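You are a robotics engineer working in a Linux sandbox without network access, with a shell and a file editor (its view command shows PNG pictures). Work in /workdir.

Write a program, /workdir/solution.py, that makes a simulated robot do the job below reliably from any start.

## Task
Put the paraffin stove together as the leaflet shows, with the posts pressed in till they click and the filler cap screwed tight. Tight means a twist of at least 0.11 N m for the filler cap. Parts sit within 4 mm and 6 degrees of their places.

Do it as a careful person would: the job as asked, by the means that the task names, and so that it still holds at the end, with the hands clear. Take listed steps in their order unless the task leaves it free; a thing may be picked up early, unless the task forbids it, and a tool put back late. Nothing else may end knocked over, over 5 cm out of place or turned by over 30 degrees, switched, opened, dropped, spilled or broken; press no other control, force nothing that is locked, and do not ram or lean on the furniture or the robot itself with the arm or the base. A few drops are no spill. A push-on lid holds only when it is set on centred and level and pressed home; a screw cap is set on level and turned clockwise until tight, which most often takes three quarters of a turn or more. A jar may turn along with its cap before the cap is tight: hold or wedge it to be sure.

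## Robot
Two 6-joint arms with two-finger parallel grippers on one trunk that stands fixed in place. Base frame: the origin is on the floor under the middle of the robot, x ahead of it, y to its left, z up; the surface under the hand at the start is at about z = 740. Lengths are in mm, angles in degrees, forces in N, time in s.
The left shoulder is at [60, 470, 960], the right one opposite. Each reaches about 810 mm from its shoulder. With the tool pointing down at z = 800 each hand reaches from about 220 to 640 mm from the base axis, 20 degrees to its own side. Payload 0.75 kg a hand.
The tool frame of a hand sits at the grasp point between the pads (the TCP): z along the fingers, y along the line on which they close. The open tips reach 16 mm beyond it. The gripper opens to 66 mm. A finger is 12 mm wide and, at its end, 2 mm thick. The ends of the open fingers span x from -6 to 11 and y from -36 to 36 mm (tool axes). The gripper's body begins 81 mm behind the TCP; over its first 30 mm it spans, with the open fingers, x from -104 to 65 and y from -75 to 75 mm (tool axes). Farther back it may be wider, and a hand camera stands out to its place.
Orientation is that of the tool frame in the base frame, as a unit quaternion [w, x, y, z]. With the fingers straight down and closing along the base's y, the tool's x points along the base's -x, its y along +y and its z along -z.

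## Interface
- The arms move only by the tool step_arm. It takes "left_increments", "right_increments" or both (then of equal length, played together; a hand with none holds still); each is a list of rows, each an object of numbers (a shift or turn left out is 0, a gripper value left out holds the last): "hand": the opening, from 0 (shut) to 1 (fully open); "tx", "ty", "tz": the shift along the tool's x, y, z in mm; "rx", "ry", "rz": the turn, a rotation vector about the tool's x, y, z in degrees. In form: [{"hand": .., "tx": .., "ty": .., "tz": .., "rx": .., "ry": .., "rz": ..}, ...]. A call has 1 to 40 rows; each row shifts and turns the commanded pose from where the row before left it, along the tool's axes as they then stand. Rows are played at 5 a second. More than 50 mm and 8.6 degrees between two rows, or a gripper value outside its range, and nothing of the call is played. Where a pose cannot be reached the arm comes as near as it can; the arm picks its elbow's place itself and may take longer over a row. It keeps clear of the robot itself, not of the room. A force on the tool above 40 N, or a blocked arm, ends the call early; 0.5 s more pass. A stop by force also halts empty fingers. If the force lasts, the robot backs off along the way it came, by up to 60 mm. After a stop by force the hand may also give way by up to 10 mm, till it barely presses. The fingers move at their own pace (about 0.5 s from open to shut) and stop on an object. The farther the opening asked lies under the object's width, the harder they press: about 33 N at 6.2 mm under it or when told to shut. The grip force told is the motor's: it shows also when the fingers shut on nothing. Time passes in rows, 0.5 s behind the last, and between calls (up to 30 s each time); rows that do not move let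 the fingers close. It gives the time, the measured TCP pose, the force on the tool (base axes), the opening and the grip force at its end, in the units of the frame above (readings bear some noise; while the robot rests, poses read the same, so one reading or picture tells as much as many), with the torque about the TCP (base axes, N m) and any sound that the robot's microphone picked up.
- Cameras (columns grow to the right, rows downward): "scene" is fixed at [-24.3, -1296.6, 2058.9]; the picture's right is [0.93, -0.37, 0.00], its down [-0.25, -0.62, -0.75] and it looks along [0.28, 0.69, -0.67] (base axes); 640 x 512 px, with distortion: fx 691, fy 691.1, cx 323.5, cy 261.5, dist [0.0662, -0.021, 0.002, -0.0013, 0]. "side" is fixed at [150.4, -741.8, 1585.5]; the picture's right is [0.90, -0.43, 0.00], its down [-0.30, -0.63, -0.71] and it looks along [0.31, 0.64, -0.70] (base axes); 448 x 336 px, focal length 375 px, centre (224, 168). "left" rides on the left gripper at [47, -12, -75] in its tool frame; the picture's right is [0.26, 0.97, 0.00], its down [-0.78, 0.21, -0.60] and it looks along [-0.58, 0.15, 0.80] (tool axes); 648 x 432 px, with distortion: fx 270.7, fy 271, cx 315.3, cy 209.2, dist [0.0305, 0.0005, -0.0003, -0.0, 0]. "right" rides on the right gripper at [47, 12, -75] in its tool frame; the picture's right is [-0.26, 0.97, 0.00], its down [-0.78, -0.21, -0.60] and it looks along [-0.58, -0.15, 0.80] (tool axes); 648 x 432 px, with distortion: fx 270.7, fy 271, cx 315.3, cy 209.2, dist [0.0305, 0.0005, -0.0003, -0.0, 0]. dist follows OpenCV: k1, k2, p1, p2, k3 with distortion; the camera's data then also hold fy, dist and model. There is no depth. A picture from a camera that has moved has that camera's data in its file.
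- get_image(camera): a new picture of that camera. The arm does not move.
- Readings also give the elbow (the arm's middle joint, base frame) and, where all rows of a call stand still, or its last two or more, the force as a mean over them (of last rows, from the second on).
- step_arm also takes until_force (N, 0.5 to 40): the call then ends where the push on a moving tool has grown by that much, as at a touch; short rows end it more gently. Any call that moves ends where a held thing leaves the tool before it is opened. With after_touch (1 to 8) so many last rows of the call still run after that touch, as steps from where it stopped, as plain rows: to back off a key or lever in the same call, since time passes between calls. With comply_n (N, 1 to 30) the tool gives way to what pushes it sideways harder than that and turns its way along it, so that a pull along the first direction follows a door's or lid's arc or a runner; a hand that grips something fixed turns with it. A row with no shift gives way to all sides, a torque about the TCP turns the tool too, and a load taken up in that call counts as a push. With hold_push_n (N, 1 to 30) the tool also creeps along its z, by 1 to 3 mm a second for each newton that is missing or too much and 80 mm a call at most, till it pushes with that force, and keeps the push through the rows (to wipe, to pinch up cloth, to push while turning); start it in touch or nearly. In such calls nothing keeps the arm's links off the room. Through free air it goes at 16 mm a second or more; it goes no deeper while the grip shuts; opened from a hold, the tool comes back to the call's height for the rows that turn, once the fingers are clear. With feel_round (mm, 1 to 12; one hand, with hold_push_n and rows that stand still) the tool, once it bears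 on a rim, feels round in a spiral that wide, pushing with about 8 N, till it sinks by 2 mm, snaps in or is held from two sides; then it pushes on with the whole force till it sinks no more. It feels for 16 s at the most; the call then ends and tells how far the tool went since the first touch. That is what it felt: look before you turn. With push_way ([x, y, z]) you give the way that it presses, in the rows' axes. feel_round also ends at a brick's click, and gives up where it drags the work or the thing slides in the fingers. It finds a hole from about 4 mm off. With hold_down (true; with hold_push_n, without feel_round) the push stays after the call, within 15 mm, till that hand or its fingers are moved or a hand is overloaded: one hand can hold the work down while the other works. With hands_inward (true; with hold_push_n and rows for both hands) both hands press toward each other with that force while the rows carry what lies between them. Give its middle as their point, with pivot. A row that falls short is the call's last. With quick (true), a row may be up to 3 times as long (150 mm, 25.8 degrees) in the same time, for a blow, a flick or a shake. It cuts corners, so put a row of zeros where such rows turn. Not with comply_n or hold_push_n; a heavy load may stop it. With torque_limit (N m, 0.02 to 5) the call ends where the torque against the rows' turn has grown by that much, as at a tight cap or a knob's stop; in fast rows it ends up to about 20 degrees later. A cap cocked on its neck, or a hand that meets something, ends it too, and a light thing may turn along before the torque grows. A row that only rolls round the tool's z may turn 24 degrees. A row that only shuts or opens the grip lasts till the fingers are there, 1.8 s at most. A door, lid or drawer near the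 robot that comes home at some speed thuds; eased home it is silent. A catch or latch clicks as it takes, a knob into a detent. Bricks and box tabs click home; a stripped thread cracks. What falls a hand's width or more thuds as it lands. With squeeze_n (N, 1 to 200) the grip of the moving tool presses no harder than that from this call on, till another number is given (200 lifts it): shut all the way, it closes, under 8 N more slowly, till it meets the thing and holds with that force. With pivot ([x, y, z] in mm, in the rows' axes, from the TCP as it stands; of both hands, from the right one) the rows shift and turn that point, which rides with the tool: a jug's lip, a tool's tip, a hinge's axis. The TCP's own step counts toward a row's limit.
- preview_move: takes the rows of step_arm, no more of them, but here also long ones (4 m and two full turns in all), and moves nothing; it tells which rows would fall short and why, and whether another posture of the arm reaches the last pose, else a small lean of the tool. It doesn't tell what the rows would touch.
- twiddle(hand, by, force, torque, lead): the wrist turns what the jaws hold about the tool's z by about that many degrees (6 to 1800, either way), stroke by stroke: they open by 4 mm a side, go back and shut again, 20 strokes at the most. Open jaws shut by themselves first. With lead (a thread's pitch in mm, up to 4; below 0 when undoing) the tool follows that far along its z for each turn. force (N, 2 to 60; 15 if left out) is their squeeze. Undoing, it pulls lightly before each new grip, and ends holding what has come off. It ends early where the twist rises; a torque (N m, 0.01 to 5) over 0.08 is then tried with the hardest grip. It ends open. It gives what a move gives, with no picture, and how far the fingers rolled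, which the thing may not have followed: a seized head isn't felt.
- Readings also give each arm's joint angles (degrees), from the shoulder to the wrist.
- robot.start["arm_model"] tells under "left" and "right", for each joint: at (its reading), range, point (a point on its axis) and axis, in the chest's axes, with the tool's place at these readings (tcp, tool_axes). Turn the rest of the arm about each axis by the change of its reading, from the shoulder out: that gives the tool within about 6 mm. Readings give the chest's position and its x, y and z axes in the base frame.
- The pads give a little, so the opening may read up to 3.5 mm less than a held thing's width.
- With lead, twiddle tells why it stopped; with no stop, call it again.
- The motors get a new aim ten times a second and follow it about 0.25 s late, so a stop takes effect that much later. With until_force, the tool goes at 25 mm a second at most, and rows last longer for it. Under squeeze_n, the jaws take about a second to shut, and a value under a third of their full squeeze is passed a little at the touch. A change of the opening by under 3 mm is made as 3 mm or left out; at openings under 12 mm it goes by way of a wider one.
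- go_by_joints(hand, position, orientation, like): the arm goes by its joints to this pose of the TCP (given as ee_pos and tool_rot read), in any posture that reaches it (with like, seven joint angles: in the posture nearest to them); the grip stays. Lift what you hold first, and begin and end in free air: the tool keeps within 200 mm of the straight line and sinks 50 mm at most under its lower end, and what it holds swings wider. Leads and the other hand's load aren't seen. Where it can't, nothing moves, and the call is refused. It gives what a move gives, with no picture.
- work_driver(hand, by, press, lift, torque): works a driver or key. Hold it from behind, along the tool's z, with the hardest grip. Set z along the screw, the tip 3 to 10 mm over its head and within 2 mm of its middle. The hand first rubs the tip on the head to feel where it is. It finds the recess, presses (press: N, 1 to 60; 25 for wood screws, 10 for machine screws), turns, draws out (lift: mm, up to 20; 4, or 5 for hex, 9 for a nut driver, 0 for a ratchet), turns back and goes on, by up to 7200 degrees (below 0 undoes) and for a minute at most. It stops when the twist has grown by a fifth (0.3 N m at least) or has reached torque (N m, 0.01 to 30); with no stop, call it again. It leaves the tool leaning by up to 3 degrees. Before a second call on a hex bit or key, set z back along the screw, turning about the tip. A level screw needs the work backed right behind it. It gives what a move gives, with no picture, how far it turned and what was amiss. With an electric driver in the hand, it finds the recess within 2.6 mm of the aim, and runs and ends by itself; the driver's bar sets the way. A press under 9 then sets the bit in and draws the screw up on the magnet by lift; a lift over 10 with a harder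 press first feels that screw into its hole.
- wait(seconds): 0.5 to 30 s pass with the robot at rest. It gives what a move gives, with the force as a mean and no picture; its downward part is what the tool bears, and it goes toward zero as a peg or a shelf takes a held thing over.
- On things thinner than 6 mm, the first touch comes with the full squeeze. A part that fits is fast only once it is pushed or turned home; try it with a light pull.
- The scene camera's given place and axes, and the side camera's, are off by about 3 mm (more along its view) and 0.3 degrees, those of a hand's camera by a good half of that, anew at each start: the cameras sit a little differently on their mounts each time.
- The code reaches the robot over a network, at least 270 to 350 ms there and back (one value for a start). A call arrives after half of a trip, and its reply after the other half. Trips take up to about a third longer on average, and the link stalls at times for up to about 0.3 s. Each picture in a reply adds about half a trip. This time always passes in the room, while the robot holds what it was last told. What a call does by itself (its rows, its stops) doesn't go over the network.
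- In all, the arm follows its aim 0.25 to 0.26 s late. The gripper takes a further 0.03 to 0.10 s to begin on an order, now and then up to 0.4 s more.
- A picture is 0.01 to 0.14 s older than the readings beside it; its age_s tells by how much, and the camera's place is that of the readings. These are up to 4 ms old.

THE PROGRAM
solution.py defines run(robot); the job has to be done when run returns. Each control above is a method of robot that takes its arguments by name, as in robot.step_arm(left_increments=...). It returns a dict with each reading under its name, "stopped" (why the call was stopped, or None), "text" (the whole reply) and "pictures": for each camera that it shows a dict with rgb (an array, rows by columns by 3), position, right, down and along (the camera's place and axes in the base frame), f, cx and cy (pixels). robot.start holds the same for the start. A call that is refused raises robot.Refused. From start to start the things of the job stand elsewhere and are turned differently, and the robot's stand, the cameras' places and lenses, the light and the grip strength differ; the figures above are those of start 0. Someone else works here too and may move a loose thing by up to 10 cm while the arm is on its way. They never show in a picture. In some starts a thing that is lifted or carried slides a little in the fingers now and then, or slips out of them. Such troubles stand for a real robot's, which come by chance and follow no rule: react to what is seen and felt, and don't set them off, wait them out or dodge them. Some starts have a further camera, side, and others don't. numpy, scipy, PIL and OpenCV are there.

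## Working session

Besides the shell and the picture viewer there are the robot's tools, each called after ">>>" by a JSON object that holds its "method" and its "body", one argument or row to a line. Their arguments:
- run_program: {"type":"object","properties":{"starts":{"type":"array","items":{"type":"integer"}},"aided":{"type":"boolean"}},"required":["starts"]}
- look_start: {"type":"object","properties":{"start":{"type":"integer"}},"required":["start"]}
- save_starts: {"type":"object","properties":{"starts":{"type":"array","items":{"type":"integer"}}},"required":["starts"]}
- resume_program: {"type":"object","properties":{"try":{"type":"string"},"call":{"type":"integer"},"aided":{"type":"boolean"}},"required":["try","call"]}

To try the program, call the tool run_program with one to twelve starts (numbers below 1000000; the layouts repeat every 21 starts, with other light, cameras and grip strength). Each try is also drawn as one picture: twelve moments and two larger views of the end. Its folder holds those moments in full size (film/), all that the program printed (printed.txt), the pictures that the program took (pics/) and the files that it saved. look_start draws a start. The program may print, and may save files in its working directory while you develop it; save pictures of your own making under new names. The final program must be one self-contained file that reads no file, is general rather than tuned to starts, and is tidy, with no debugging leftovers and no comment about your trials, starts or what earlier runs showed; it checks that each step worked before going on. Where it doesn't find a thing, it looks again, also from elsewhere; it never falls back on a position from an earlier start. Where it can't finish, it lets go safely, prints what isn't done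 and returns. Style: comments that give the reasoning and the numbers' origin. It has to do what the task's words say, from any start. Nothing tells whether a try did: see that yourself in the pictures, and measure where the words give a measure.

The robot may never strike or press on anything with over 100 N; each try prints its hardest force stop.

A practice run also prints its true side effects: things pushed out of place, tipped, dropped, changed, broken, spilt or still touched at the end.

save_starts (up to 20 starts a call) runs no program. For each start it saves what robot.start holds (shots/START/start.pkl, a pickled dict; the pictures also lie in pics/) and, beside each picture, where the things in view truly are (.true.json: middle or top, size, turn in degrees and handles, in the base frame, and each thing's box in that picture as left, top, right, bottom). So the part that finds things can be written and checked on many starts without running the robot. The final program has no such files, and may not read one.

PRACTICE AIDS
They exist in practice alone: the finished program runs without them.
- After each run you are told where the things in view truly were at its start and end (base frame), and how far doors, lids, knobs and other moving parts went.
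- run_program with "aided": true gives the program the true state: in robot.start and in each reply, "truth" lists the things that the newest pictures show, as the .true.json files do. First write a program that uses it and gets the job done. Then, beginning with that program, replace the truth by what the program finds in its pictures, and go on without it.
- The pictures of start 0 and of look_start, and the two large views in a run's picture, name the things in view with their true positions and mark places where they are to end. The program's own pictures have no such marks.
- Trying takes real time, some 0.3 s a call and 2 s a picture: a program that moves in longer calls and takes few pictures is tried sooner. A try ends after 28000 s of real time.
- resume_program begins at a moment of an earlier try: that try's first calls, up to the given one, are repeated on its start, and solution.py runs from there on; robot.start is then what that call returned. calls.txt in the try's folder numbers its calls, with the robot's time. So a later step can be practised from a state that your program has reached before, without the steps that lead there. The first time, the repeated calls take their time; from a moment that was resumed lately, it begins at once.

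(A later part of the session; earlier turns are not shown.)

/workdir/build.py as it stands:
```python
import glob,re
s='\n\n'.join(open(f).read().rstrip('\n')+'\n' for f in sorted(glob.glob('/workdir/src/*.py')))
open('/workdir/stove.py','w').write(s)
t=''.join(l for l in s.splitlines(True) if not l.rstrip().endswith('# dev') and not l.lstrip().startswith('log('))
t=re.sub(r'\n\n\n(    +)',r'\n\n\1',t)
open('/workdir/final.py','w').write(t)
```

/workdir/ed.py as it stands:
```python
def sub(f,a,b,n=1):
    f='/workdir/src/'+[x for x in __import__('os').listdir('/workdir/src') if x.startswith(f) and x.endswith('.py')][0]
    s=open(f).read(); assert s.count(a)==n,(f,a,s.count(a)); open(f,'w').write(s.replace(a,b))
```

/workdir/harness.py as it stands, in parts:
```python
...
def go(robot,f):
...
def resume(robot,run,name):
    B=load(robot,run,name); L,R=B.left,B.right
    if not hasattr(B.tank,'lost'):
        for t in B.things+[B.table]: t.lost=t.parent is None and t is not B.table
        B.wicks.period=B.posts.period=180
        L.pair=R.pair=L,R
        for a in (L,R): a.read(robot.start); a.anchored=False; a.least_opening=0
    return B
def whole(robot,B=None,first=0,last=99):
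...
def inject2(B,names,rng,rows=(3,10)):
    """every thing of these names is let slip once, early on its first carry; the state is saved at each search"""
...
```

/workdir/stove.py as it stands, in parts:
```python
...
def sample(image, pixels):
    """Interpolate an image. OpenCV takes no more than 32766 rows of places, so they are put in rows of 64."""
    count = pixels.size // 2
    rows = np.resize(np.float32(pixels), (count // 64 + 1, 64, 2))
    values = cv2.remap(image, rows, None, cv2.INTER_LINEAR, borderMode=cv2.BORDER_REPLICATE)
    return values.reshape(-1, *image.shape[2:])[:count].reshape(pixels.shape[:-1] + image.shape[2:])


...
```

```bash
cd /workdir && sed -n 1,330p src/g_hands.py
```

```text
# ---------------------------------------------------------------- finding, planning, taking and setting down

log = print  # dev
# The hand comes in from so far behind a grip, and opens by so much to let go.
BACK, RELEASE = 55.0, 10.0
# How far (sigmas) a thing may sit off the planned grip or slide in it, and may move as it is let go.
HELD = np.array([2.0, 0.7, 2.0, 1.5, 3.0, 1.5])
SLID = np.array([6, 0.8, 6, 4, 8, 3])
DROPPED = np.array([5, 5, 8, 4, 4, 4])
# The least merit of a plan, which is about the room (mm) that it leaves; the hand's shape is drawn generously.
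FEASIBLE = -10.0


class Part(NamedTuple):
    """How to handle a part. Heights are those of its foot over its seat."""
    grips: list      # tool poses in the part's frame
    opening: float   # of the fingers on the way in
    width: float     # between the shut fingers
    squeeze: float
    hover: float     # high enough to come in from the side
    entry: float     # where it begins to be guided
    play: float      # how far off it may be there
    watch: float     # from how far the other hand looks on; 0 if it need not
    stop: float = -3.0
    push: float = 0.0
    fallen: list = ()    # other ways (changes to these fields) to hold it when it lies on its side
    deep: bool = False   # the fingers feel their way down, to get all the hold that there is
    tips: bool = False   # it tips in the grip before a snag can be felt
    loose: bool = False  # its seat does not centre it
    waits: bool = False  # if it has fallen over, it is left for later


def either_way_up(grips):
    return [grip @ turn('z', roll) for grip in grips for roll in (0, 180)]


def tip_grips(radius, height, leans=(36, 44, 52, 60)):
    """For a rod on the table: the fingers' lowest corners touch the table beside it."""
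    return either_way_up(pointing((radius, 0, height), 0, lean) @ shift(6 * np.sign(90 - lean), 0, -16.5) for lean in leans)


class Hands(Bench):
    """Handles things."""

    # -- keeping clear

    def clearance(self, arm, pose, opening=None, ignore=(), load=True):
        """How far the hand at this pose, with what it holds, keeps from all else (up to 40 mm)."""
        fingers = apply(pose, finger_points(arm.opening if opening is None else opening))
        rest = apply(pose, arm.body)
        if arm.held and load:
            # What is held by its edge may sag by 9 degrees.
            held = apply(pose @ arm.held.relative(), arm.held.shape.points())
            held[:, 2] -= 0.15 * norm(held[:, :2] - pose[:2, 3], axis=1)
            rest = np.vstack([rest, held])
        points = np.vstack([fingers, rest])
        least = min(40.0, (rest if self.table in ignore else points)[:, 2].min() - self.table.pose()[2, 3])
        # The robot's own platform ends at x = 190 and z = 835; on it each arm has a round foot.
        least = min(least, np.maximum(points[:, 0] - 190, points[:, 2] - 835).min() - 5,
                    norm(points[:, :2] - arm.base[:2, 3], axis=1).min() - 110)
        for thing in self.known([arm.held]):
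            local = apply(inv(thing.pose()), rest if thing in ignore else points)
            near = (norm(local[:, :2], axis=1) < thing.shape.radius + least) & (local[:, 2] < thing.shape.top + least)
            if near.any():
                least = min(least, thing.shape.gap(local[near]).min())
        if self.other(arm) in ignore:
            return least
        # The other hand's points lie farther apart, hence the allowance.
        return min(least, self.other(arm).outside().query(points, distance_upper_bound=70)[0].min() - 20)

    def raised(self, arm, pose, height):
        """The pose lifted to this height, and drawn in as far as the arm's reach asks."""
        pose = shift(z=height - pose[2, 3]) @ pose
        back = shift(*polar(-10, arm.heading(pose[:3, 3])))
        for _ in range(15):
            q = arm.solve(pose)
            if q[2] < 22 or q[4] > 115:
                pose = back @ pose
        return pose

    def free_way(self, arm, goal, opening, margin):
        """Poses that lead to the goal, straight or else over everything. The way has to keep the margin,
        except near its ends, where there may be less room."""
        start = arm.pose()
        ends = [(pose[:3, 3], self.clearance(arm, pose, opening)) for pose in (start, goal)]

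        def is_clear(q):
            pose = arm.pose(q=q)
            need = min([margin] + [room - 3 + margin * norm(pose[:3, 3] - place) / 80 for place, room in ends])
            # The wrist's joints end at 126 and 175 degrees.
            return q[4] < 124 and abs(q[5]) < 170 and self.clearance(arm, pose, opening) >= need

        bridges = [(self.raised(arm, start, height), self.raised(arm, goal, height))
                   for height in np.arange(max(start[2, 3], goal[2, 3]), 1200, 30)]
        ways = [[goal]] + [[up, over, goal] for up, over in bridges]
        # The tool's shortest turn may be one that the wrist cannot make; halving the joints' turns avoids it.
        ways += [[up, arm.pose(q=(arm.solve(up) + arm.solve(over)) / 2), over, goal] for up, over in bridges]
        return next((way for way in ways if all(map(is_clear, arm.route(way, 25)))), None)

    def go_home(self, arm, first=True):
        """A hand that holds something keeps it level."""
        home = self.home(arm)
        if arm.held:
            swing = arm.heading(home[:3, 3]) - arm.heading(arm.pose()[:3, 3])
            home[:3, :3] = (turn('z', swing) @ arm.pose())[:3, :3]
        self.travel(arm, home, None if arm.held else OPEN, first)

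    def travel(self, arm, goal, width=None, first=True):
        """Go to a pose. If there is no way, the other hand makes room."""
        if not arm.anchored:
            arm.jump(arm.pose())
        opening = max(arm.opening, width or 0)
        way = self.free_way(arm, goal, opening, 20)
        if not way and first:
            log('making room for', arm.name)
            self.go_home(self.other(arm), first=False)
            way = self.free_way(arm, goal, opening, 20)
        way = way or self.free_way(arm, goal, opening, 6)
        if not way:
            raise Trouble(f'the {arm.name} hand has no free way')
        arm.move(*way, width=width)

    def ease(self, arm, poses, opening, ignore=()):
        """How well the arm can work at the first pose, coming by the others: the room round the hand,
        less a little for a stretched elbow, a straight wrist and rolled joints."""
        if not all(arm.can_reach(pose) for pose in poses):
            return -np.inf
        q = arm.solve(poses[0])
        strain = 0.12 * max(0, 65 - q[2]) + 0.2 * max(0, 28 - q[4]) + 0.04 * abs(q[3]) + 0.02 * abs(q[5])
        return min(12, *(self.clearance(arm, pose, opening, ignore, load=False) for pose in poses)) - strain

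    def best_beside(self, arm, options, opening, taken, ignore=()):
        """Of several (cost, pose), the best pose that keeps away from the points that the other hand takes."""
        taken, hand = cKDTree(taken), np.vstack([arm.body, finger_points(opening)])

        def merit(option):
            cost, pose = option
            room = taken.query(apply(pose, hand))[0].min() - 50
            return min(self.ease(arm, [pose], opening, (self.other(arm), *ignore)), room) - cost

        return max(options, key=merit)[1]

    def hidden(self, eye, points):
        """The share of these points that the stove hides from an eye."""
        distance = norm(points - eye, axis=1)
        rays = (points - eye) / distance[:, None]
        depths = [thing.shape.cast(apply(inv(thing.pose()), eye), rays @ thing.pose()[:3, :3])[0]
                  for thing in self.known() if thing is self.tank or (thing.parent is self.tank and thing.shape.radius > 40)]
        return np.mean(np.min(depths, axis=0) < distance)

    def watch(self, arm, thing, part, seat, put):
        """Put a hand where its camera has a good view of the other hand setting a part down."""
        # The tank has to stay in the picture too.
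        target = np.minimum(apply(seat.pose(), (0, 0, part.entry + 20)), (np.inf, np.inf, TABLE_HEIGHT + 145))
        busy = np.vstack([apply(put, np.vstack([self.other(arm).body, finger_points(part.opening)])),
                          apply(seat.pose(), thing.shape.points())])
        taken = np.vstack([busy + (0, 0, z) for z in np.linspace(max(part.stop, 0), part.hover + 20, 4)])
        options = [(0.03 * more + 0.02 * abs(swing), self.viewpoint(arm, target, arm.heading(target) + swing, lean, part.watch + more, row=20))
                   for more in (0, 30, 60, 100) for lean in (50, 42, 34, 26) for swing in (0, -12, 12, -24, 24, -36, 36)]
        here = arm.pose()
        seen = apply(inv(here), target) - arm.mount[:3, 3]
        if norm(seen) < part.watch + 100 and seen @ turn('y', -20)[:3, 2] > 0.95 * norm(seen):
            options.append((0.03 * (norm(seen) - part.watch) - 4, here))
        wanted = apply(shift(z=part.hover) @ seat.pose(), lattice((-12, -12, 0), (12, 12, thing.shape.top), 40))
        options = [(cost + 12 * self.hidden(apply(pose, arm.mount[:3, 3]), wanted), pose) for cost, pose in options if arm.can_reach(pose)]
        # What did not work out is looked at from somewhere else.
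        options = [(cost + 4 * self.attempt * self.random.random(), pose) for cost, pose in options]
        pose = self.best_beside(arm, options, OPEN, taken)
        if pose is not here:
            self.travel(arm, pose, width=OPEN)

    # -- finding

    def spots(self, views, thing, around, reach, rest=UPRIGHT):
        """Guesses from searching the table in these pictures."""
        guesses, nudge = [], FALLEN if thing.origin else STANDING
        for view in views:
            # The camera's own place is uncertain too.
            pose = self.spot(view, thing, around, reach, rest, np.maximum(0.8 * nudge, (0, 0, 1.5, 0.4, 0.4, 0)))
            if pose is not None:
                seat = self.on_table(view.pose() @ self.turned(view, thing, pose) @ inv(rest))
                guesses.append(Guess(seat, nudge, rest))
        return guesses

    def overview(self, arm, place, swing=0, height=0):
        target = np.r_[place[:2], TABLE_HEIGHT + height]
        poses = (self.viewpoint(arm, target, arm.heading(target) + swing, lean, 370, row=24) for lean in range(0, 50, 5))
        pose = next((pose for pose in poses if arm.can_reach(pose) and self.clearance(arm, pose, OPEN, [self.other(arm)]) > 20), None)
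        if pose is None:
            return []
        self.travel(arm, pose, width=OPEN)
        return [self.photo(arm)]

    def survey(self, arm, things):
        """Find the things on one arm's side of the table, the large ones first."""
        views = [view for x, y in ((340, 90), (370, 320), (600, 400), (600, 220))
                 for view in self.overview(arm, (x, y * arm.side))]
        for thing in sorted(things, key=lambda thing: -thing.shape.radius):
            self.weigh(views, thing, self.spots(views, thing, (480, 250 * arm.side), 420), 2 * PROOF)

    def clear_hands(self):
        """Lift the hands straight up, and take them aside."""
        for arm in (self.left, self.right):
            if not arm.anchored:
                arm.jump(arm.pose())
            if arm.pose()[2, 3] < 1000:
                arm.move(self.raised(arm, arm.pose(), 1010), speed=24)
        for arm in (self.left, self.right):
            self.go_home(arm)

    def find(self, thing, seat=None):
        """Search for a lost thing from several sides: where it was last, then over the whole table. A part
        may have fallen back, into its seat, straight down on anything, or over."""
        self.clear_hands()
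        places = [(x, y) for x in (360, 580) for y in (-380, -190, 0, 190, 380)]
        nudge = DROPPED / 3 if thing.shape.is_rod else DROPPED
        guesses = [Guess(known, nudge) for known in (thing.origin, seat) if known and known.parent.is_known()]
        if thing.parent:
            last = thing.pose()
            places = [last[:2, 3]] + sorted(places, key=lambda place: norm(place - last[:2, 3]))
            guesses += [Guess(self.on_table(last, height), FALLEN) for height in np.arange(0, last[2, 3] - TABLE_HEIGHT + 5, 18)]
        for place in places:
            arm = self.left if place[1] > 0 else self.right
            arm = self.other(arm) if arm.held else arm
            # As long as the stove is lost, the hand keeps above it.
            views = [view for swing in (25, 0, -25) for view in self.overview(arm, place, swing, 90 * self.tank.lost)]
            if thing.origin and not self.tank.lost:
                self.sight(views, self.tank, NUDGED)
            guesses += self.spots(views, thing, place, 220)
            if thing.shape.is_rod and views:
                guesses += self.spots(views, thing, place, 220, shift(z=2 * POST_RACK[2])) + self.spot_rod(views, thing)
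            elif thing.origin and thing.shape.top > thing.shape.radius:
                guesses += self.spots(views, thing, place, 220, thing.shape.lying())
            if views and self.weigh(views, thing, guesses, 4 * PROOF):
                return
            guesses = []
        raise Trouble(f'the {thing.name} was not found')

    def lose(self, thing):
        thing.put(self.table, inv(self.table.pose()) @ thing.pose(), np.zeros(6))
        thing.lost = True

    def confirm(self, views, thing, nudge):
        evidence = self.sight(views, thing, nudge)
        if not evidence:
            self.lose(thing)
            raise Trouble(f'the {thing.name} is not where it should be')
        return evidence

    # -- taking and setting down

    def best_hold(self, arm, base, angles, grip, opening, back, thing):
        """Of a grip turned by these angles about a thing's axis, the ease and tool pose of the best."""
        poses, ignore = [base @ turn('z', angle) @ grip for angle in angles], [thing, self.table, self.other(arm)]
        return max(((self.ease(arm, [pose, shift(z=40) @ pose, pose @ shift(z=-back)], opening, ignore), pose) for pose in poses),
                   key=lambda entry: entry[0])

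    def best_put(self, arm, thing, part, seat, grip):
        rise = shift(z=max(part.stop, 0))
        ease, pose = self.best_hold(arm, rise @ seat.pose(), thing.like_turns(), grip, min(part.width + RELEASE, OPEN), 0, thing)
        return ease, inv(rise) @ pose

    def plan(self, arm, thing, part, seat):
        """The way to hold that suits both ends best: its merit, the arm, the way, and the tool's poses for
        taking and setting down."""
        ways, angles, ends = [part], thing.like_turns(), [thing.local]
        if thing.lies():
            ways, angles = [part._replace(**changes) for changes in part.fallen], [0]
            if not thing.shape.is_rod:
                # A tube rolls till it meets something, which the hand has to lean away from. It may be
                # stood up on either end.
                angles = [0, -12, 12, -24, 24]
                ends.append(thing.local @ shift(z=thing.shape.top) @ turn('x', 180))
        for arm in (arm, self.other(arm)):
            options = []
            for way, grip in ((way, grip) for way in ways for grip in way.grips):
                second, put = self.best_put(arm, thing, way, seat, grip)
                for thing.local in ends:
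                    first, take = self.best_hold(arm, thing.pose(), angles, grip, way.opening, BACK, thing)
                    options.append((min(first, second) + 0.2 * (first + second), way, take, put, thing.local))
            # What did not work out is tried with another grip.
            merit, way, take, put, thing.local = max(options, default=(-np.inf, part, None, None, thing.local),
                                                     key=lambda option: option[0] + self.attempt * self.random.random())
            log('plan', thing.name, arm.name, round(merit, 1), *(() if take is None else (180 - tilt(take).round(), arm.solve(take).round(), arm.solve(put).round())))
            if merit > FEASIBLE:
                break
        return merit, arm, way, take, put

    def turn_round(self, arm, thing, part):
        """A fallen rod can only be stood up by a hand that comes from its tip. So take it crosswise, where
        and however the hand gets at it, and lay it on a free spot, turned to suit."""
        def ease(base, grips):
            return max(self.best_hold(arm, base, [0], grip, part.opening, BACK, thing)[0] for grip in grips)

        # The hold is best at its middle, and with both fingers equally low.
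        takes = [(ease(thing.pose(), [turn('z', angle) @ grip]) - 0.3 * abs(angle) - 0.05 * abs(height - thing.shape.top / 2),
                  turn('z', angle) @ grip) for height in range(14, int(thing.shape.top) - 15, 18) for angle in (0, -12, 12, -24, 24)
                 for grip in tip_grips(thing.shape.radius, height, range(60, 140, 15))]
        takes = sorted(takes, key=lambda take: -take[0] - self.attempt * self.random.random())[:12]
        beds = [Seat(self.table, shift(x, y * arm.side) @ turn('z', yaw) @ thing.shape.lying())
                for x in range(260, 620, 50) for y in range(160, 600, 50) for yaw in range(0, 360, 30)]
        # It may roll a little when it is let go.
        beds = [bed for bed in beds if all(other.shape.gap(apply(inv(other.pose()) @ bed.pose(), lattice((0, 0, 0), (0, 0, thing.shape.top), 30))).min() > 25
                                           for other in self.known([thing]))]
        beds = [(ease(bed.pose(), part.fallen[0]['grips']), bed) for bed in beds]
        options = [(min(first, second, ease(bed.pose(), [grip])) + 0.2 * first, grip, bed) for second, bed in beds if second > 2 for first, grip in takes]
        merit, grip, bed = max(options, default=(-np.inf, None, None), key=lambda option: option[0])
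        log('turn round', round(merit, 1), len(options), *(() if grip is None else (to_six(grip), arm.solve(thing.pose() @ grip).round(), bed.pose()[:3, 3], bed.pose()[:3, 2], arm.solve(bed.pose() @ grip).round())))
        if merit > FEASIBLE:
            self.approach(arm, thing, part, grip)
            self.take(arm, thing, part, grip)
            thing.origin = bed
            self.put_back(arm)

    def approach(self, arm, thing, part, grip):
        """Look at a thing from just behind the grip."""
        self.travel(arm, thing.pose() @ grip @ shift(z=-BACK), width=part.opening)
        views = [self.photo(arm)]
        if thing.parent is self.table:
            evidence = self.confirm(views, thing, FALLEN / 2 if thing.lies() else NUDGED)
            if thing.shape.is_rod and thing.lies():
                # From here its ends can be told apart.
                middle = Seat(self.table, thing.relative() @ shift(*thing.shape.middle))
                log('  close look', round(evidence, 1), middle.pose()[:3, 3], middle.pose()[:3, 2])
                if self.weigh(views, thing, [Guess(middle, FALLEN / 4, turn('x', 180) @ shift(*-thing.shape.middle))], evidence + 1):
                    raise Trouble(f'the {thing.name} lies the other way round')
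        elif self.sight(views, thing.parent, NUDGED):
            self.confirm(views, thing, DROPPED / 3)
        elif not self.sight(views, thing, DROPPED / 3):
            # The fingers may hide what it stands on, but if it does not show either, both have been moved.
```

```bash
cd /workdir && sed -n 330,625p src/g_hands.py
```

```text
            # The fingers may hide what it stands on, but if it does not show either, both have been moved.
            self.lose(thing.parent)
            raise Trouble(f'the {thing.parent.name} is not where it should be')

    def take(self, arm, thing, part, grip):
        """Close in on a thing, and lift it if the fingers find its width."""
        pose = thing.pose() @ grip
        if part.deep or (thing.shape.is_rod and thing.lies()):
            arm.move(shift(z=12) @ pose, speed=20)
            arm.settle(shift(z=12) @ pose, 1.5)
            # There may be nothing under a rod that leans on something.
            self.touch(arm, pose[:3, 3], beyond=30 if part.deep else 5)
            # Fingers that shut fast while they bear on something dig in.
            arm.relax()
            arm.grip(0, squeeze_n=7)
        else:
            arm.move(pose, speed=24)
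            arm.settle(pose, 2.5)
        arm.grip(0, squeeze_n=part.squeeze)
        log('grasp', to_six(inv(pose) @ arm.pose())[:3], 'opening', arm.opening, self.scores(2))
        if not max(part.width - 4.5, 0.5) < arm.opening < part.width + 3:
            arm.relax(part.opening)
            arm.move(pose @ shift(z=-BACK))
            raise Trouble(f'the fingers missed the {thing.name}')
        # The fingers centre the thing between them and line it up with their faces.
        local = inv(arm.pose()) @ thing.pose()
        thing.put(arm, np.eye(4), HELD, inv(to_pose(to_six(local @ grip) * (0, 1, 0, 1, 0, 1))) @ local)
        arm.held, arm.part, arm.least_opening = thing, part, max(arm.opening - 4.5, 0.3 * arm.opening)
        arm.move(shift(z=50) @ arm.pose(), speed=14)
        if part.tips:
            # How it hangs has to be known before it is carried over anything.
            self.sight([self.photo(arm)], thing, SLID)
            log('hangs', self.belief.x[thing.index], self.scores(2))

    def aim(self, arm, seat, height, near):
        """The tool pose that brings what it holds so high over a seat, turned most like a given pose."""
        thing = arm.held
        yaw = bearing((inv(seat.pose()) @ near @ thing.relative())[:, 0])
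        yaw -= wrap(yaw, thing.period) if thing.period else 0
        return seat.pose() @ turn('z', yaw) @ shift(z=height) @ inv(thing.relative())

    def offset(self, thing, seat):
        return (inv(seat.pose()) @ thing.pose())[:3, 3]

    def look(self, arm, part):
        """Pictures of the work, in which the tank has to be where it was."""
        views = [self.photo(eye) for eye in ([self.other(arm), arm] if part.watch else [arm])]
        self.confirm(views, self.tank, NUDGED / 2)
        return views

    def measure(self, arm, part):
        """Find how the held thing sits in the fingers. At worst it has swung far round between them."""
        views, thing = self.look(arm, part), arm.held
        swings = [Guess(Seat(arm, turn('y', angle)), SLID, thing.relative()) for angle in range(-48, 49, 12) if angle]
        seen = self.sight(views, thing, SLID) or self.weigh(views, thing, swings, 3 * PROOF)
        log('held', arm.held.name, self.belief.x[arm.held.index], self.scores(4), to_six(self.tank.pose())[[0, 1, 5]])
        if not seen:
            raise Trouble(f'the {arm.held.name} does not show in the fingers')

    def lower(self, arm, part, seat):
        """Lower the held thing in steps, centred while it is above the entry, till it is down to the
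        stop or meets resistance. Gives how high it is then."""
        thing, waits = arm.held, 0
        trace = []  # dev
        arm.move(self.aim(arm, seat, part.entry + 16, arm.pose()), speed=10)
        arm.sink(4)
        free_force = arm.force[2]
        for step in range(40):
            x, y, z = self.offset(thing, seat)
            trace.append(f'{x:.1f},{y:.1f},{z - part.entry:.1f}' + (f'/{arm.force[2] - free_force:.0f}' if arm.force[2] - free_force > 2 else ''))  # dev
            if z > part.entry + 2:
                free_force += 0.5 * np.clip(arm.force[2] - free_force, -2, 1)
            if z < part.stop + 1.5 or arm.force[2] - free_force > 4.5:
                break
            down = 3 if z > part.entry - 4 else np.clip(z - max(part.stop, 3), 3, 20)
            if np.hypot(x, y) > part.play and part.entry < z < part.entry + 8 and waits < 6:
                down, waits = 0.7, waits + 1
            aside = seat.pose()[:2, :2] @ (x, y) * (-0.7 if z > part.entry - 1 else -0.4)
            if part.tips and not part.loose and 2.5 < z < part.entry - 2.5:
                # Circling lets it slip off a rim or a spigot's flat tip.
                down, aside = 2, aside + polar(1.5, 100 * step)[:2]
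            trace[-1] += f'y{wrap(bearing((inv(seat.pose()) @ thing.pose())[:, 0]), thing.period):.1f}' if thing.period else ''  # dev
            arm.sink(down, arm.sideways(thing.pose()[:3, 3], aside))
        log('  lower', ' '.join(trace), 'z', round(z, 1), 'tilt', tilt(thing.pose()).round(1), arm.force)
        return z

    def touch(self, arm, point, beyond=30):
        """Sink toward a point, and so far past it, till the fingers meet something. Gives the force read before."""
        arm.sink(4)
        free_force = arm.force[2]
        for _ in range(22):
            tcp = arm.pose()[:3, 3]
            if arm.force[2] - free_force > 3.5 or tcp[2] < point[2] - beyond:
                break
            arm.sink(np.clip(tcp[2] - point[2], 2, 4), arm.sideways(tcp, 0.6 * (point - tcp)[:2]))
        return free_force

    def bear_down(self, arm, point, force, done=lambda: False):
        """Press down by degrees, up to this reading, keeping the TCP over a point."""
        for _ in range(20):
            if done() or arm.force[2] > force:
                return
            tcp = arm.pose()[:3, 3]
            log('   press', tcp - point, tilt(arm.pose()).round(1), arm.force, arm.heard.split())
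            arm.press(4, tcp, arm.sideways(tcp, 0.5 * (point - tcp)[:2]))

    def set_down(self, arm, part, seat, put):
        self.travel(arm, self.aim(arm, seat, part.hover, put))
        if part.watch:
            self.watch(self.other(arm), arm.held, part, seat, put)
        self.measure(arm, part)
        if part.hover > part.entry + 40:
            arm.move(self.aim(arm, seat, part.hover, put))
            arm.move(self.aim(arm, seat, 36, put), speed=12)
            self.measure(arm, part)
        arm.heard = ''
        is_in = self.lower(arm, part, seat) < max(part.stop, 0) + (9 if part.push else 4)
        if part.tips:
            self.measure(arm, part)
            # It will drop home once its highest side is well past the entry.
            rise = arm.held.shape.radius * np.sin(np.radians(tilt(inv(seat.pose()) @ arm.held.pose())))
            is_in = self.offset(arm.held, seat)[2] + rise < part.entry - 3.5
            log('  highest side', self.offset(arm.held, seat), round(rise, 1))
        if part.push:
            if is_in:
                self.bear_down(arm, self.aim(arm, seat, 0, put)[:3, 3], part.push, arm.has_clicked)
            log('pressed', arm.force, self.offset(arm.held, seat), arm.heard.split())
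            is_in = arm.held.clicked = arm.has_clicked()
        if not is_in:
            arm.move(self.aim(arm, seat, part.hover, put), speed=12)
            raise Trouble(f'the {arm.held.name} did not go in')

    def settle_in(self, thing, seat):
        yaw = bearing((inv(seat.pose()) @ thing.pose())[:, 0])
        thing.put(seat.parent, seat.frame @ turn('z', yaw), (0.7, 0.7, 1, 0.5, 0.5, 1))

    def let_go(self, arm, seat):
        """Open and withdraw upward. What was let go above its seat is expected to slide down."""
        thing, arm.held = arm.held, None
        self.settle_in(thing, seat)
        arm.relax(max(arm.opening, arm.part.width) + RELEASE)
        arm.move(shift(z=45) @ arm.pose(), speed=16)

    def put_back(self, arm):
        """Set what a hand holds down where it came from, by feel."""
        pose = arm.held.origin.pose() @ inv(arm.held.relative())
        self.travel(arm, shift(z=40) @ pose)
        self.touch(arm, pose[:3, 3])
        self.let_go(arm, arm.held.origin)

    def empty_hands(self):
        for arm in (self.left, self.right):
            if arm.held:
                self.put_back(arm)

    # -- a tank that has been pushed away

    def overreach(self, pose):
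        """How far the neck, the far socket or the burner of a tank at this pose lie beyond the span
        from the shoulder at which the elbow of the arm that works on them is all but straight."""
        return max(norm((apply(pose, point) - arm.base[:3, 3])[:2]) - span for arm, point, span in
                   ((self.left, NECK, 596), (self.left, SOCKETS[0], 735), (self.right, np.zeros(3), 702)))

    def draw_tank(self):
        """Slide the tank by one of its sockets, the shortest free way back into reach."""
        self.empty_hands()
        tank, outline = self.tank.pose(), [polar(TANK.radius + 15, angle) for angle in range(0, 360, 10)]
        others = [thing for thing in self.known([self.tank]) if thing.parent is self.table]
        steps = (step for step in sorted(lattice((-100, -100, 0), (100, 100, 0), 5), key=norm)
                 if self.overreach(shift(*step) @ tank) < -12
                 and all(thing.shape.gap(apply(inv(thing.pose()) @ shift(*step) @ tank, outline)).min() > 0 for thing in others))
        step, options = next(steps, None), []
        if step is None:
            return
        for arm, socket in ((arm, socket) for arm in (self.left, self.right) for socket in SOCKETS):
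            spot = apply(tank, (*socket[:2], 62))
            # Drawn by a socket that leads the way, it hardly turns.
            lead = (spot - tank[:3, 3]) @ step / norm(step) / 20
            poses = (pointing(spot, arm.heading(spot) + swing, lean) @ shift(z=-13) for swing in (0, -20, 20) for lean in (20, 30, 40))
            options += [(self.ease(arm, [pose, pose @ shift(z=-BACK)], 32, [self.other(arm)]) + lead, arm, inv(tank) @ pose)
                        for pose in poses if arm.can_reach(shift(*step) @ pose)]
        merit, arm, grip = max(options, default=(-np.inf, None, None), key=lambda option: option[0])
        log('draw tank', step, merit, arm and arm.name, grip[:3, 3], tilt(grip).round())
        if merit < -8:
            return
        self.travel(arm, tank @ grip @ shift(z=-BACK), width=32)
        self.confirm([self.photo(arm)], self.tank, NUDGED)
        self.lose(self.tank)
        arm.move(self.tank.pose() @ grip, speed=20)
        arm.settle(self.tank.pose() @ grip, 2.5)
        arm.grip(0, squeeze_n=25)
        log('  socket', arm.opening)
        # A socket is 18 mm wide.
        if 13 < arm.opening < 21:
            arm.move(shift(*step) @ arm.pose(), speed=8)
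        log('  drawn', arm.force)
        arm.relax(32)
        arm.move(arm.pose() @ shift(z=-BACK), speed=20)
        self.find(self.tank)

    def fetch_tank(self):
        if self.tank.lost:
            self.find(self.tank)
        for _ in range(3):
            log('overreach', self.overreach(self.tank.pose()), to_six(self.tank.pose()))
            if self.overreach(self.tank.pose()) > 0:
                self.draw_tank()

    # -- one part from start to end

    def is_seated(self, thing, seat):
        """The task allows 4 mm and 6 degrees; measuring takes about a quarter of that."""
        pose = inv(seat.pose()) @ thing.pose()
        return norm(pose[:3, 3]) < 3 and tilt(pose) < 4.5 and not (thing.period and abs(wrap(bearing(pose[:, 0]), thing.period)) > 4.5)

    def verify(self, arm, thing, part, seat):
        self.confirm(self.look(arm, part), thing, DROPPED)
        log('check', thing.name, to_six(inv(seat.pose()) @ thing.pose()), self.scores(4))
        if not self.is_seated(thing, seat):
            raise Trouble(f'the {thing.name} is not seated')

    def pick_up(self, arm, thing, part, seat):
        """Gives the arm that now holds the thing and the tool's pose for setting it down, or no arm if a
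        close look shows that it is in its seat after all."""
        if thing.parent is not seat.parent and not thing.origin:
            thing.origin = Seat(thing.parent, thing.relative())
        if thing.shape.is_rod and thing.lies() and self.plan(arm, thing, part, seat)[0] < 0:
            self.turn_round(arm, thing, part)
        merit, arm, part, take, put = self.plan(arm, thing, part, seat)
        if not merit > FEASIBLE:
            self.lose(thing)
            raise Trouble(f'there is no way to handle the {thing.name}')
        grip = inv(thing.pose()) @ take
        if part.watch:
            self.watch(self.other(arm), thing, part, seat, put)
        self.approach(arm, thing, part, grip)
        if self.is_seated(thing, seat) and not part.push:
            self.settle_in(thing, seat)
            return None, put
        self.take(arm, thing, part, grip)
        return arm, put

    def fit(self, arm, thing, part, seat):
        """Bring a part to its seat, from wherever an earlier attempt has left it."""
        if thing.clicked and thing.parent is seat.parent:
            return
        if self.tank.lost:
            self.fetch_tank()
        if thing.parent in self.things and thing.parent.lost:
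            self.find(thing.parent)
        if thing.lost:
            self.find(thing, seat)
        if part.waits and thing.parent is self.table and thing.lies():
            return
        # What tips in the grip slides a little at each snag, and needs a fresh grip in the end.
        if thing.parent in (self.left, self.right) and thing.parent.part.tips and self.attempt % 4 == 3:
            self.put_back(thing.parent)
        if thing.parent in (self.left, self.right):
            arm = thing.parent
            put = self.best_put(arm, thing, arm.part, seat, inv(thing.relative()))[1]
        else:
            arm, put = self.pick_up(arm, thing, part, seat)
        if arm:
            self.set_down(arm, arm.part, seat, put)
            self.let_go(arm, seat)
            if not thing.clicked:
                self.verify(arm, thing, part, seat)

    def recover(self):
        """After a stop: see what is still in the hands, and lift them clear."""
        for arm in (self.left, self.right):
            if not arm.anchored:
                arm.read(self.robot.wait(seconds=1))
                if arm.held and arm.opening < arm.least_opening:
                    self.lose(arm.held)
                    arm.held = None
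                arm.jump(arm.pose())
                if not arm.held and arm.opening > 2:
                    arm.grip(arm.opening + RELEASE)
                arm.move(self.raised(arm, arm.pose(), arm.pose()[2, 3] + 30), speed=14)

    def persist(self, action, *arguments, attempts=8):
        for self.attempt in range(attempts):
            try:
                if self.attempt:
                    self.recover()
                return action(*arguments)
            except Trouble as trouble:
                if self.attempt + 1 == attempts:
                    raise
                print(f'Trying again, as {trouble}.')

    def finish(self):
        """Leave nothing in the hands, and the hands clear."""
        self.empty_hands()
        self.clear_hands()
```

```bash
cd /workdir && cat src/h_steps.py
```

```text
# ---------------------------------------------------------------- the job

def leaning(place, leans):
    return [pointing(place, 0, lean) for lean in leans]


def rod_grips(height, leans):
    """The pads lie mostly ahead of the TCP; a rod that crosses behind it is squeezed out backward."""
    return [grip @ shift(z=-5) for grip in leaning((0, 0, height), leans)]


def wall_grips(radius, leans=(20, 26, 32, 38)):
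    """One finger inside a tube and one outside, 15 mm deep, leaning along the wall."""
    return [grip for side in (-1, 1) for grip in leaning((0, side * radius, 82), leans)]


def fallen_wall_grips(radius):
    return either_way_up(wall_grips(radius, (30, 38, 46, 54)))


def rim_grips():
    """Pinch the rim, leaning in against the plate's sag, with one of its holes right under the camera."""
    return [turn('z', 60 + side * angle) @ pointing((-114.3, 0, 2), 0, 6, 90 * side) @ shift(z=-16)
            for angle in (14, 19) for side in (-1, 1)]


def prong_grips():
    """Take a prong end to end: the ring then hangs under the line between the pads, and cannot swing."""
    return [turn('z', 45) @ pointing((-62.5, 0, 29), 90 * side, lean) for lean in (30, 36, 42, 48) for side in (-1, 1)]


CAP_PART = Part(leaning((0, 0, 20), (0, 8, 16)), opening=50, width=32.8, squeeze=15, hover=22, entry=6, play=0.8, watch=0)
WICK_PART = Part(rod_grips(96, (32, 38, 44, 50, 56)), opening=24, width=8, squeeze=20,
                 hover=112, entry=95, play=0.9, watch=220, stop=34, fallen=[dict(grips=tip_grips(4, 88))])
NARROW_PART = Part(leaning((0, 0, 70), (26, 32, 38, 44)), opening=OPEN, width=57, squeeze=20,
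                   hover=48, entry=6, play=1.5, watch=230,
                   fallen=[dict(grips=either_way_up(grip @ shift(z=-5) for grip in leaning((0, 0, 72), (38, 46, 54, 62)))),
                           dict(grips=fallen_wall_grips(28), opening=22, width=4.5, squeeze=30, tips=True)])
WIDE_PART = Part(wall_grips(47), opening=22, width=2.5, squeeze=30, hover=100, entry=9, play=1.0, watch=230,
                 fallen=[dict(grips=fallen_wall_grips(47))], tips=True)
JACKET_PART = WIDE_PART._replace(grips=wall_grips(65), entry=7, play=1.2, fallen=[dict(grips=fallen_wall_grips(65))])
SPREADER_PART = Part(leaning((-4, 0, 28.5), (28, 34, 40)), opening=34, width=14, squeeze=20,
                     hover=24, entry=6, play=1.2, watch=230)
POST_PART = Part(rod_grips(115, (26, 32, 38, 44, 50, 56)), opening=26, width=10, squeeze=40,
                 hover=40, entry=18, play=0.8, watch=230, stop=-8, push=30, fallen=[dict(grips=tip_grips(5, 108))])
PLATE_PART = Part(rim_grips(), opening=15, width=3, squeeze=200,
                  hover=60, entry=14, play=1.2, watch=310, stop=4, deep=True, tips=True)
SUPPORT_PART = Part(prong_grips(), opening=OPEN, width=59, squeeze=200,
                    hover=40, entry=11, play=1.0, watch=280, stop=4, tips=True, loose=True)
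CAP_OPENING = CAP_PART.width + RELEASE
POST_FOOT = 55.5


class Assembly(Hands):

    def __init__(self, robot):
        super().__init__(robot)
        self.cap, self.plate = self.new('filler cap', CAP), self.new('drip plate', PLATE, 120)
        self.wicks = self.new('wick rack', rack_shape(WICK_RACK, wick_pieces, WICK_HOLES), 180)
        self.posts = self.new('post rack', rack_shape(POST_RACK, post_pieces, POST_HOLES), 180)
        self.narrow, self.wide = self.new('narrow sleeve', NARROW), self.new('wide sleeve', WIDE)
        self.jacket, self.spreader = self.new('heat jacket', JACKET), self.new('flame spreader', SPREADER)
        self.support = self.new('pot support', SUPPORT, 90)

    def scores(self, count):  # dev
        return [round(float(x['score']), 2) for x in self.robot.fits[-count:]]  # dev

    def look_round(self):
        self.persist(self.calibrate, attempts=3)
        self.survey(self.right, [self.narrow, self.wide, self.jacket, self.spreader, self.support])
        self.go_home(self.right)
        self.survey(self.left, [self.cap, self.wicks, self.posts, self.plate])
        self.persist(self.fetch_tank, attempts=3)

    def place(self, arm, thing, part, x=0.0, y=0.0, z=0.0):
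        self.persist(self.fit, arm, thing, part, Seat(self.tank, shift(x, y, z)))
        if thing.name in ('heat jacket', 'post', 'drip plate') and thing.parent is self.tank:
            self.tank.marks.append(thing)

    def hold_tank(self, arm, work):
        """Press the shut fingers on the tank's shoulder, across from the neck, so that it cannot turn."""
        spots = (apply(self.tank.pose(), polar(100, angle * arm.side, 55)) for angle in (40, 55, 70, 85))
        options = [(0, pointing(spot, arm.heading(spot) + swing, lean) @ shift(z=-16.5))
                   for spot in spots for swing in (-30, -15, 0, 15, 30) for lean in (20, 30, 40)]
        hand = np.vstack([self.other(arm).body, finger_points(CAP_OPENING)])
        taken = np.vstack([apply(shift(z=z) @ work @ turn('z', roll), hand) for z in (0, 50) for roll in (-20, 20)])
        pose = self.best_beside(arm, options, 0, taken, [self.tank])
        self.travel(arm, shift(z=18) @ pose, width=0)
        start = arm.pose()[2, 3]  # dev
        free_force = self.touch(arm, pose[:3, 3])
        self.bear_down(arm, arm.pose()[:3, 3], free_force + 14)
        log('hold tank', arm.q.round(), start - arm.pose()[2, 3], arm.force)
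        if arm.force[2] < free_force + 10:
            raise Trouble('the tank could not be held')

    def tighten_cap(self):
        """Turn in strokes of 40 degrees, which is all the room that the burner leaves the fingers. Their
        squeeze limits the twist: they slip at 0.17 to 0.3 N m, before the thread or the tank gives."""
        arm, holder, seat = self.left, self.right, Seat(self.tank, shift(*NECK[:2], 57.3))
        grip = pointing((0, 0, 23), 0, 0, -20)
        if self.tank.lost:
            self.fetch_tank()
        if not arm.can_reach(seat.pose() @ grip, bend=12):
            self.lose(self.tank)
            raise Trouble('the filler cap is out of reach')
        self.travel(arm, shift(z=40) @ seat.pose() @ grip, width=CAP_OPENING)
        self.look(arm, CAP_PART)
        self.hold_tank(holder, seat.pose() @ grip @ turn('z', 20))
        self.look(arm, CAP_PART)
        arm.move(seat.pose() @ grip, speed=14)
        arm.settle(seat.pose() @ grip, 1.5)
        start, stroke, squeeze, twists, tight = arm.command, 40, 12, [], 0
        while tight < 2 and len(twists) < 36:
            drift = arm.pose()[2, 3] - (seat.pose() @ grip)[2, 3]
            if drift > 2:
                start = start + 0.4 * drift * (arm.solve(shift(z=-1) @ arm.pose()) - arm.q)
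            arm.send([arm.command, start, start, start + np.eye(6)[5] * stroke], [CAP_OPENING, None, 0], squeeze_n=squeeze)
            twists.append(arm.torque[2])
            # The wrist's own friction shows in the first, free turns.
            twist = twists[-1] - min(np.median(twists[:7]), 0.05)
            log(len(twists), twists[-1], round(twist, 2), arm.opening, (inv(seat.pose()) @ arm.pose())[:3, 3], holder.force)
            # With a noise of 0.025 N m, one high reading or two fair ones prove the 0.11 N m.
            tight += int(twist > 0.13) + int(twist > 0.17)
            # Fingers that slip far walk off the cap, so the last strokes are short.
            stroke, squeeze = (15, min(squeeze + 2, 18)) if twist > 0.07 else (40, squeeze)
        arm.relax(CAP_OPENING)
        arm.move(shift(z=45) @ arm.pose(), speed=16)
        holder.move(shift(z=40) @ holder.pose(), speed=16)
        if tight < 2:
            raise Trouble('the filler cap did not get tight')
        self.cap.put(self.tank, seat.frame, (0.5, 0.5, 3, 0.5, 0.5, 0))
        self.verify(arm, self.cap, CAP_PART, seat)

    def screw_on_cap(self):
        self.place(self.left, self.cap, CAP_PART, *NECK[:2], 64)
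        self.persist(self.tighten_cap, attempts=3)

    def put_in_rods(self, name, part, rack, pieces, holes, seats):
        """Empty a rack, from the rod nearest to the left arm on. One that has fallen over is taken up last,
        as the others would be in the hand's way."""
        holes, fallen = list(holes), []
        for seat in seats:
            if rack.lost:
                self.find(rack)
            holes.sort(key=lambda hole: norm(apply(rack.pose(), hole) - self.left.base[:3, 3]))
            rod = self.new(name, Shape(pieces()))
            rod.put(rack, shift(*holes.pop(0)), (0.3, 0.3, 0.3, 0.7, 0.7, 0))
            rack.shape = rack_shape(rack.shape.boxes[0][2], pieces, holes)
            self.place(self.left, rod, part._replace(waits=True), *seat)
            if rod.parent is not self.tank:
                fallen.append((rod, seat))
        for rod, seat in fallen:
            self.place(self.left, rod, part, *seat)

    def put_in_wicks(self):
        self.put_in_rods('wick', WICK_PART, self.wicks, wick_pieces, WICK_HOLES, [(x, y, 6) for x, y, _ in TUBES])

    def put_on_burner(self):
        self.place(self.right, self.narrow, NARROW_PART, z=DECK)
        self.place(self.right, self.wide, WIDE_PART, z=DECK)
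        self.place(self.right, self.jacket, JACKET_PART, z=DECK)
        self.place(self.right, self.spreader, SPREADER_PART, z=DECK + 73)

    def press_in_posts(self):
        self.put_in_rods('post', POST_PART, self.posts, post_pieces, POST_HOLES, [(x, y, POST_FOOT) for x, y, _ in SOCKETS])

    def put_on_plate(self):
        self.place(self.left, self.plate, PLATE_PART, z=POST_FOOT + 122)

    def put_on_support(self):
        self.place(self.right, self.support, SUPPORT_PART, z=POST_FOOT + 125)

    def steps(self):
        return [('finding the parts', self.look_round), ('filler cap', self.screw_on_cap), ('wicks', self.put_in_wicks),
                ('sleeves, jacket and spreader', self.put_on_burner), ('posts', self.press_in_posts),
                ('drip plate', self.put_on_plate), ('pot support', self.put_on_support)]


def run(robot):
    job = Assembly(robot)
    steps = job.steps()
    try:
        while steps:
            steps[0][1]()
            steps.pop(0)
        print('The stove is put together.')
    except Trouble as trouble:
        print(f'Stopped, as {trouble}. Not done: {"; ".join(name for name, _ in steps)}.')
    try:
        job.persist(job.finish, attempts=3)
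    except Trouble as trouble:
        print(f'The hands are not clear, as {trouble}.')
```

```bash
cd /workdir && cat > /tmp/e.py <<'EOF'
from ed import sub
sub('e', "        return cv2.GaussianBlur((strange - 0.25) * telling, (0, 0), 2)", "        return cv2.GaussianBlur((strange - 0.25) * telling, (0, 0), 2) * self.free")
sub('f', """            return sum(sample(streaks, line).mean(1) * norm(line[:, 0] - line[:, -1], axis=1) for streaks, line in zip(maps, lines))
""", """            # From an overview a rod is up to 130 pixels long.
            return sum(sample(streaks, line).mean(1) * np.minimum(norm(line[:, 0] - line[:, -1], axis=1), 130)
                       for streaks, line in zip(maps, lines))
""")
EOF
python3 /tmp/e.py && python3 build.py && time python3 t83.py; cat mont.py | head -20
```

```text
056_start0 81 1.9s [688.17 397.84  28.79] [ 0.92 -0.12 -0.38] 66.91 | ev [44.7, 11.9, 10.0, 3.9, 6.0, 6.2] True [695.89 396.56 764.07] [ 0.91 -0.12 -0.39]
056_start1 79 2.0s [673.52 396.72  91.25] [-0.16 -0.05  0.99] 41.07 | ev [31.0, 4.1, 73.4, 7.0] True [679.79 397.5  847.97] [-0.02 -0.01  1.  ]
056_start2 74 1.8s [638.1  337.22   4.37] [ 0.82 -0.57 -0.02] 131.87 | ev [23.5, 5.3, 5.1, 4.9, 7.0] True [644.49 336.3  741.77] [ 0.82 -0.57 -0.03]
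056_start3 86 2.1s [674.13 317.95   4.17] [ 0.4  -0.92 -0.02] 99.71 | ev [12.7, 12.0, 15.0, 3.9, 3.4] True [677.07 313.58 737.72] [ 0.49 -0.86 -0.14]
056_start4 70 2.0s [628.31 437.06  37.91] [ 0.93  0.02 -0.36] 70.16 | ev [46.0, 3.9, 5.9, 6.0, 4.2] True [644.62 437.82 771.21] [ 0.9   0.01 -0.43]
056_start5 74 1.8s [626.74 397.57  37.19] [ 0.89 -0.27 -0.37] 90.71 | ev [55.8, 17.8, 18.7, 6.2] True [627.11 396.77 777.55] [ 0.87 -0.29 -0.39]
056_start6 70 1.9s [630.61 456.68  37.19] [ 0.92  0.24 -0.32] 86.02 | ev [37.0, 15.7, 3.6, 13.7, 9.3, 3.0] True [629.72 457.01 783.28] [ 0.92  0.24 -0.31]
056_start7 72 2.1s [665.41 376.46  36.19] [ 0.89 -0.25 -0.39] 88.59 | ev [49.4, 10.6, 16.6, 7.3, 4.6, 4.7] True [679.14 372.14 768.35] [ 0.87 -0.25 -0.43]
056_start8 71 1.7s [667.81 378.21  16.06] [ 0.16 -0.97 -0.2 ] 101.66 | ev [31.3, 9.2, 6.4] True [670.08 377.44 754.44] [ 0.17 -0.97 -0.18]
056_start9 80 1.7s [665.4  426.6   36.28] [ 0.94  0.13 -0.3 ] 81.01 | ev [31.0, 5.1, 3.1, 6.8] True [666.89 426.98 778.37] [ 0.94  0.13 -0.32]
import sys,cv2,numpy as np
def mont(ims,cols=2,scale=1.0,out='/workdir/v/a.png',labels=None):
    ims=[cv2.imread(i) if isinstance(i,str) else i for i in ims]
    ims=[cv2.resize(i,None,fx=scale,fy=scale,interpolation=cv2.INTER_CUBIC if scale>1 else cv2.INTER_AREA) for i in ims]
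    h=max(i.shape[0] for i in ims);w=max(i.shape[1] for i in ims)
    rows=(len(ims)+cols-1)//cols
    M=np.zeros((rows*h,cols*w,3),np.uint8)
    for k,i in enumerate(ims):
        y,x=k//cols*h,k%cols*w
        M[y:y+i.shape[0],x:x+i.shape[1]]=i if i.ndim==3 else i[...,None]
        if labels: cv2.putText(M,str(labels[k]),(x+4,y+16),0,0.5,(0,255,255),1)
    cv2.imwrite(out,M)
if __name__=='__main__':
    f=sys.argv[3:]
    mont(f,int(sys.argv[1]),float(sys.argv[2]),labels=[x.split('/')[-1] for x in f])
real	0m38.423s
user	0m37.217s
sys	0m1.477s
```

View /workdir/v/a.png

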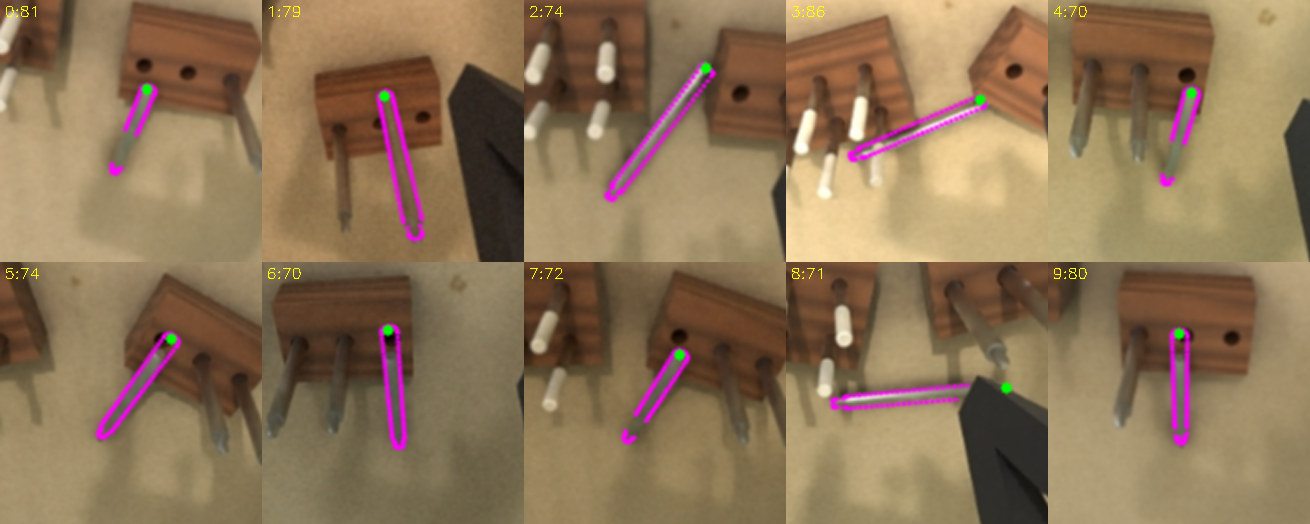

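```bash
cd /workdir && cat whole_wrapper.py; cat solution.py; cat dry.py | head -60; cat rep.sh
```

```text
import sys; sys.path.insert(0,'/workdir')
import harness
def run(robot): harness.go(robot,harness.whole)
import sys; sys.path.insert(0,'/workdir')
from harness import *
def run(robot): go(robot,lambda r:droptest(r,('narrow sleeve','wide sleeve','heat jacket','post'),(3,4)))
# kinematic dry run of the whole job with perfect arms and sight
from fake import *
import sys,traceback
S.log=lambda *a:None
W=[]
def patch(B):
    def follow(s,path,width=None):
        P=np.array([s.q]+list(path)); j=np.abs(np.diff(P,axis=0)).max()
        if j>25 or P[:,4].min()<4 or np.abs(P[:,5]).max()>165 or np.abs(P[:,3]).max()>120 or P[:,2].min()<12 or P[:,4].max()>122: W.append((s.name,s.held and s.held.name,'jump',round(j),'lo',P.min(0).round(),'hi',P.max(0).round()))
        s.q=s.command=path[-1]
        if width is not None: s.opening=min(width,66)
    S.Arm.follow=follow
    def jump(s,pose): s.q=s.command=s.solve(pose); s.anchored=True
    S.Arm.jump=jump
    S.Arm.settle=lambda *a:None
    def relax(s,width=None):
        if width is not None: s.opening=min(width,66)
    S.Arm.relax=relax
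    def grip(s,w,**k): s.opening=CUR[0].width-1 if w==0 else min(w,66)
    S.Arm.grip=grip
    S.Arm.has_clicked=lambda s:True
    H=S.Assembly
    H.photo=lambda *a:None; H.sight=lambda *a,**k:True; H.scores=lambda *a:0
    def touch(s,arm,point): arm.move(S.shift(*(point-arm.pose()[:3,3]))@arm.pose()); arm.force=np.array([0,0,20.]); return 0
    H.touch=touch; H.bear_down=lambda *a:None
    def lower(s,arm,part,seat): arm.move(s.aim(arm,seat,max(part.stop,0),arm.pose())); return max(part.stop,0)
    H.lower=lower
    def tighten(s):
        arm,holder,seat=s.left,s.right,S.Seat(s.tank,S.shift(*S.NECK[:2],57.3)); grip=S.pointing((0,0,23),0,0,-20)
        s.travel(arm,S.shift(z=40)@seat.pose()@grip,width=42); s.hold_tank(holder,seat.pose()@grip@S.turn('z',20)); arm.move(seat.pose()@grip)
        arm.move(S.shift(z=45)@arm.pose()); holder.move(S.shift(z=40)@holder.pose())
    H.tighten_cap=tighten
CUR=[None]; f0=S.Assembly.fit; p0=S.Assembly.plan; M={}
def fit(s,arm,thing,part,seat): CUR[0]=part; return f0(s,arm,thing,part,seat)
S.Assembly.fit=fit
def lg(*a):
    if a[0]=='plan': M[a[1]]=min(M.get(a[1],(99,)),(a[3],a[2][0]))
S.log=lg
def dry(k,moved=None,rng=None):
    B=bench(k); patch(B); W.clear(); M.clear()
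    for th,xy in ((B.cap,(310,120)),(B.posts,(620,440)),(B.wicks,(600,250))):
        if th.lost: th.put(B.table,S.shift(*xy)@S.turn('z',rng.uniform(-25,25)),np.zeros(6))
    note=''
    if moved:
        th=getattr(B,moved)
        for _ in range(200):
            d=S.polar(rng.uniform(30,100),rng.uniform(0,360)); p=S.shift(*d)@th.pose()@S.turn('z',rng.uniform(-30,30))
            if B.is_vacant(th,p) and p[0,3]-th.shape.radius>200: th.put(B.table,S.inv(B.table.pose())@p,np.zeros(6)); note=f'{moved} to {p[:2,3]}'; break
    try:
        for name,step in B.steps()[1:]: step()
        B.clear_hands(); r='ok'
    except S.Trouble as e: r='TROUBLE '+str(e)
    print(k,note,r,{n[:9]:v for n,v in M.items() if v[0]<3 and not (n=='pot support' and v[0]>-3)},flush=True)
    for w in W: print('      ',*w)
if __name__=='__main__':
    rng=np.random.default_rng(int(sys.argv[1]))
    for k in range(int(sys.argv[1]),21,2): dry(k,rng.choice(sys.argv[2:]) if sys.argv[2:] else None,rng)
#!/bin/bash
# short report of runs
for d in /workdir/runs/$1*; do echo "#### $d"; grep -i 'Trying\|TROUBLE\|Error\|Traceback\|== saved\|^real\|stopped\|thud\|crack\|pop\|Stopped\|not clear\|put together' $(ls $d/dev.txt $d/printed.txt 2>/dev/null | head -1) | grep -v "^stopped" | cut -c1-${2:-150} | awk '/== saved/{printf "%s@%s ",$3,$6; next} {print}'; done
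```

```bash
cd /workdir && cat > solution.py <<'EOF'
import sys; sys.path.insert(0,'/workdir')
from harness import *
def f(robot):
    B=resume(robot,'053_start37','s3'); inject2(B,('post',),np.random.default_rng(1)); whole(robot,B,4,4)
def run(robot): go(robot,f)
EOF
ls runs | grep ^053
```

```text
053_start37
053_start38
053_start39
053_start40
053_start41
053_start42
053_start43
053_start44
053_start45
053_start46
053_start47
053_start56
```

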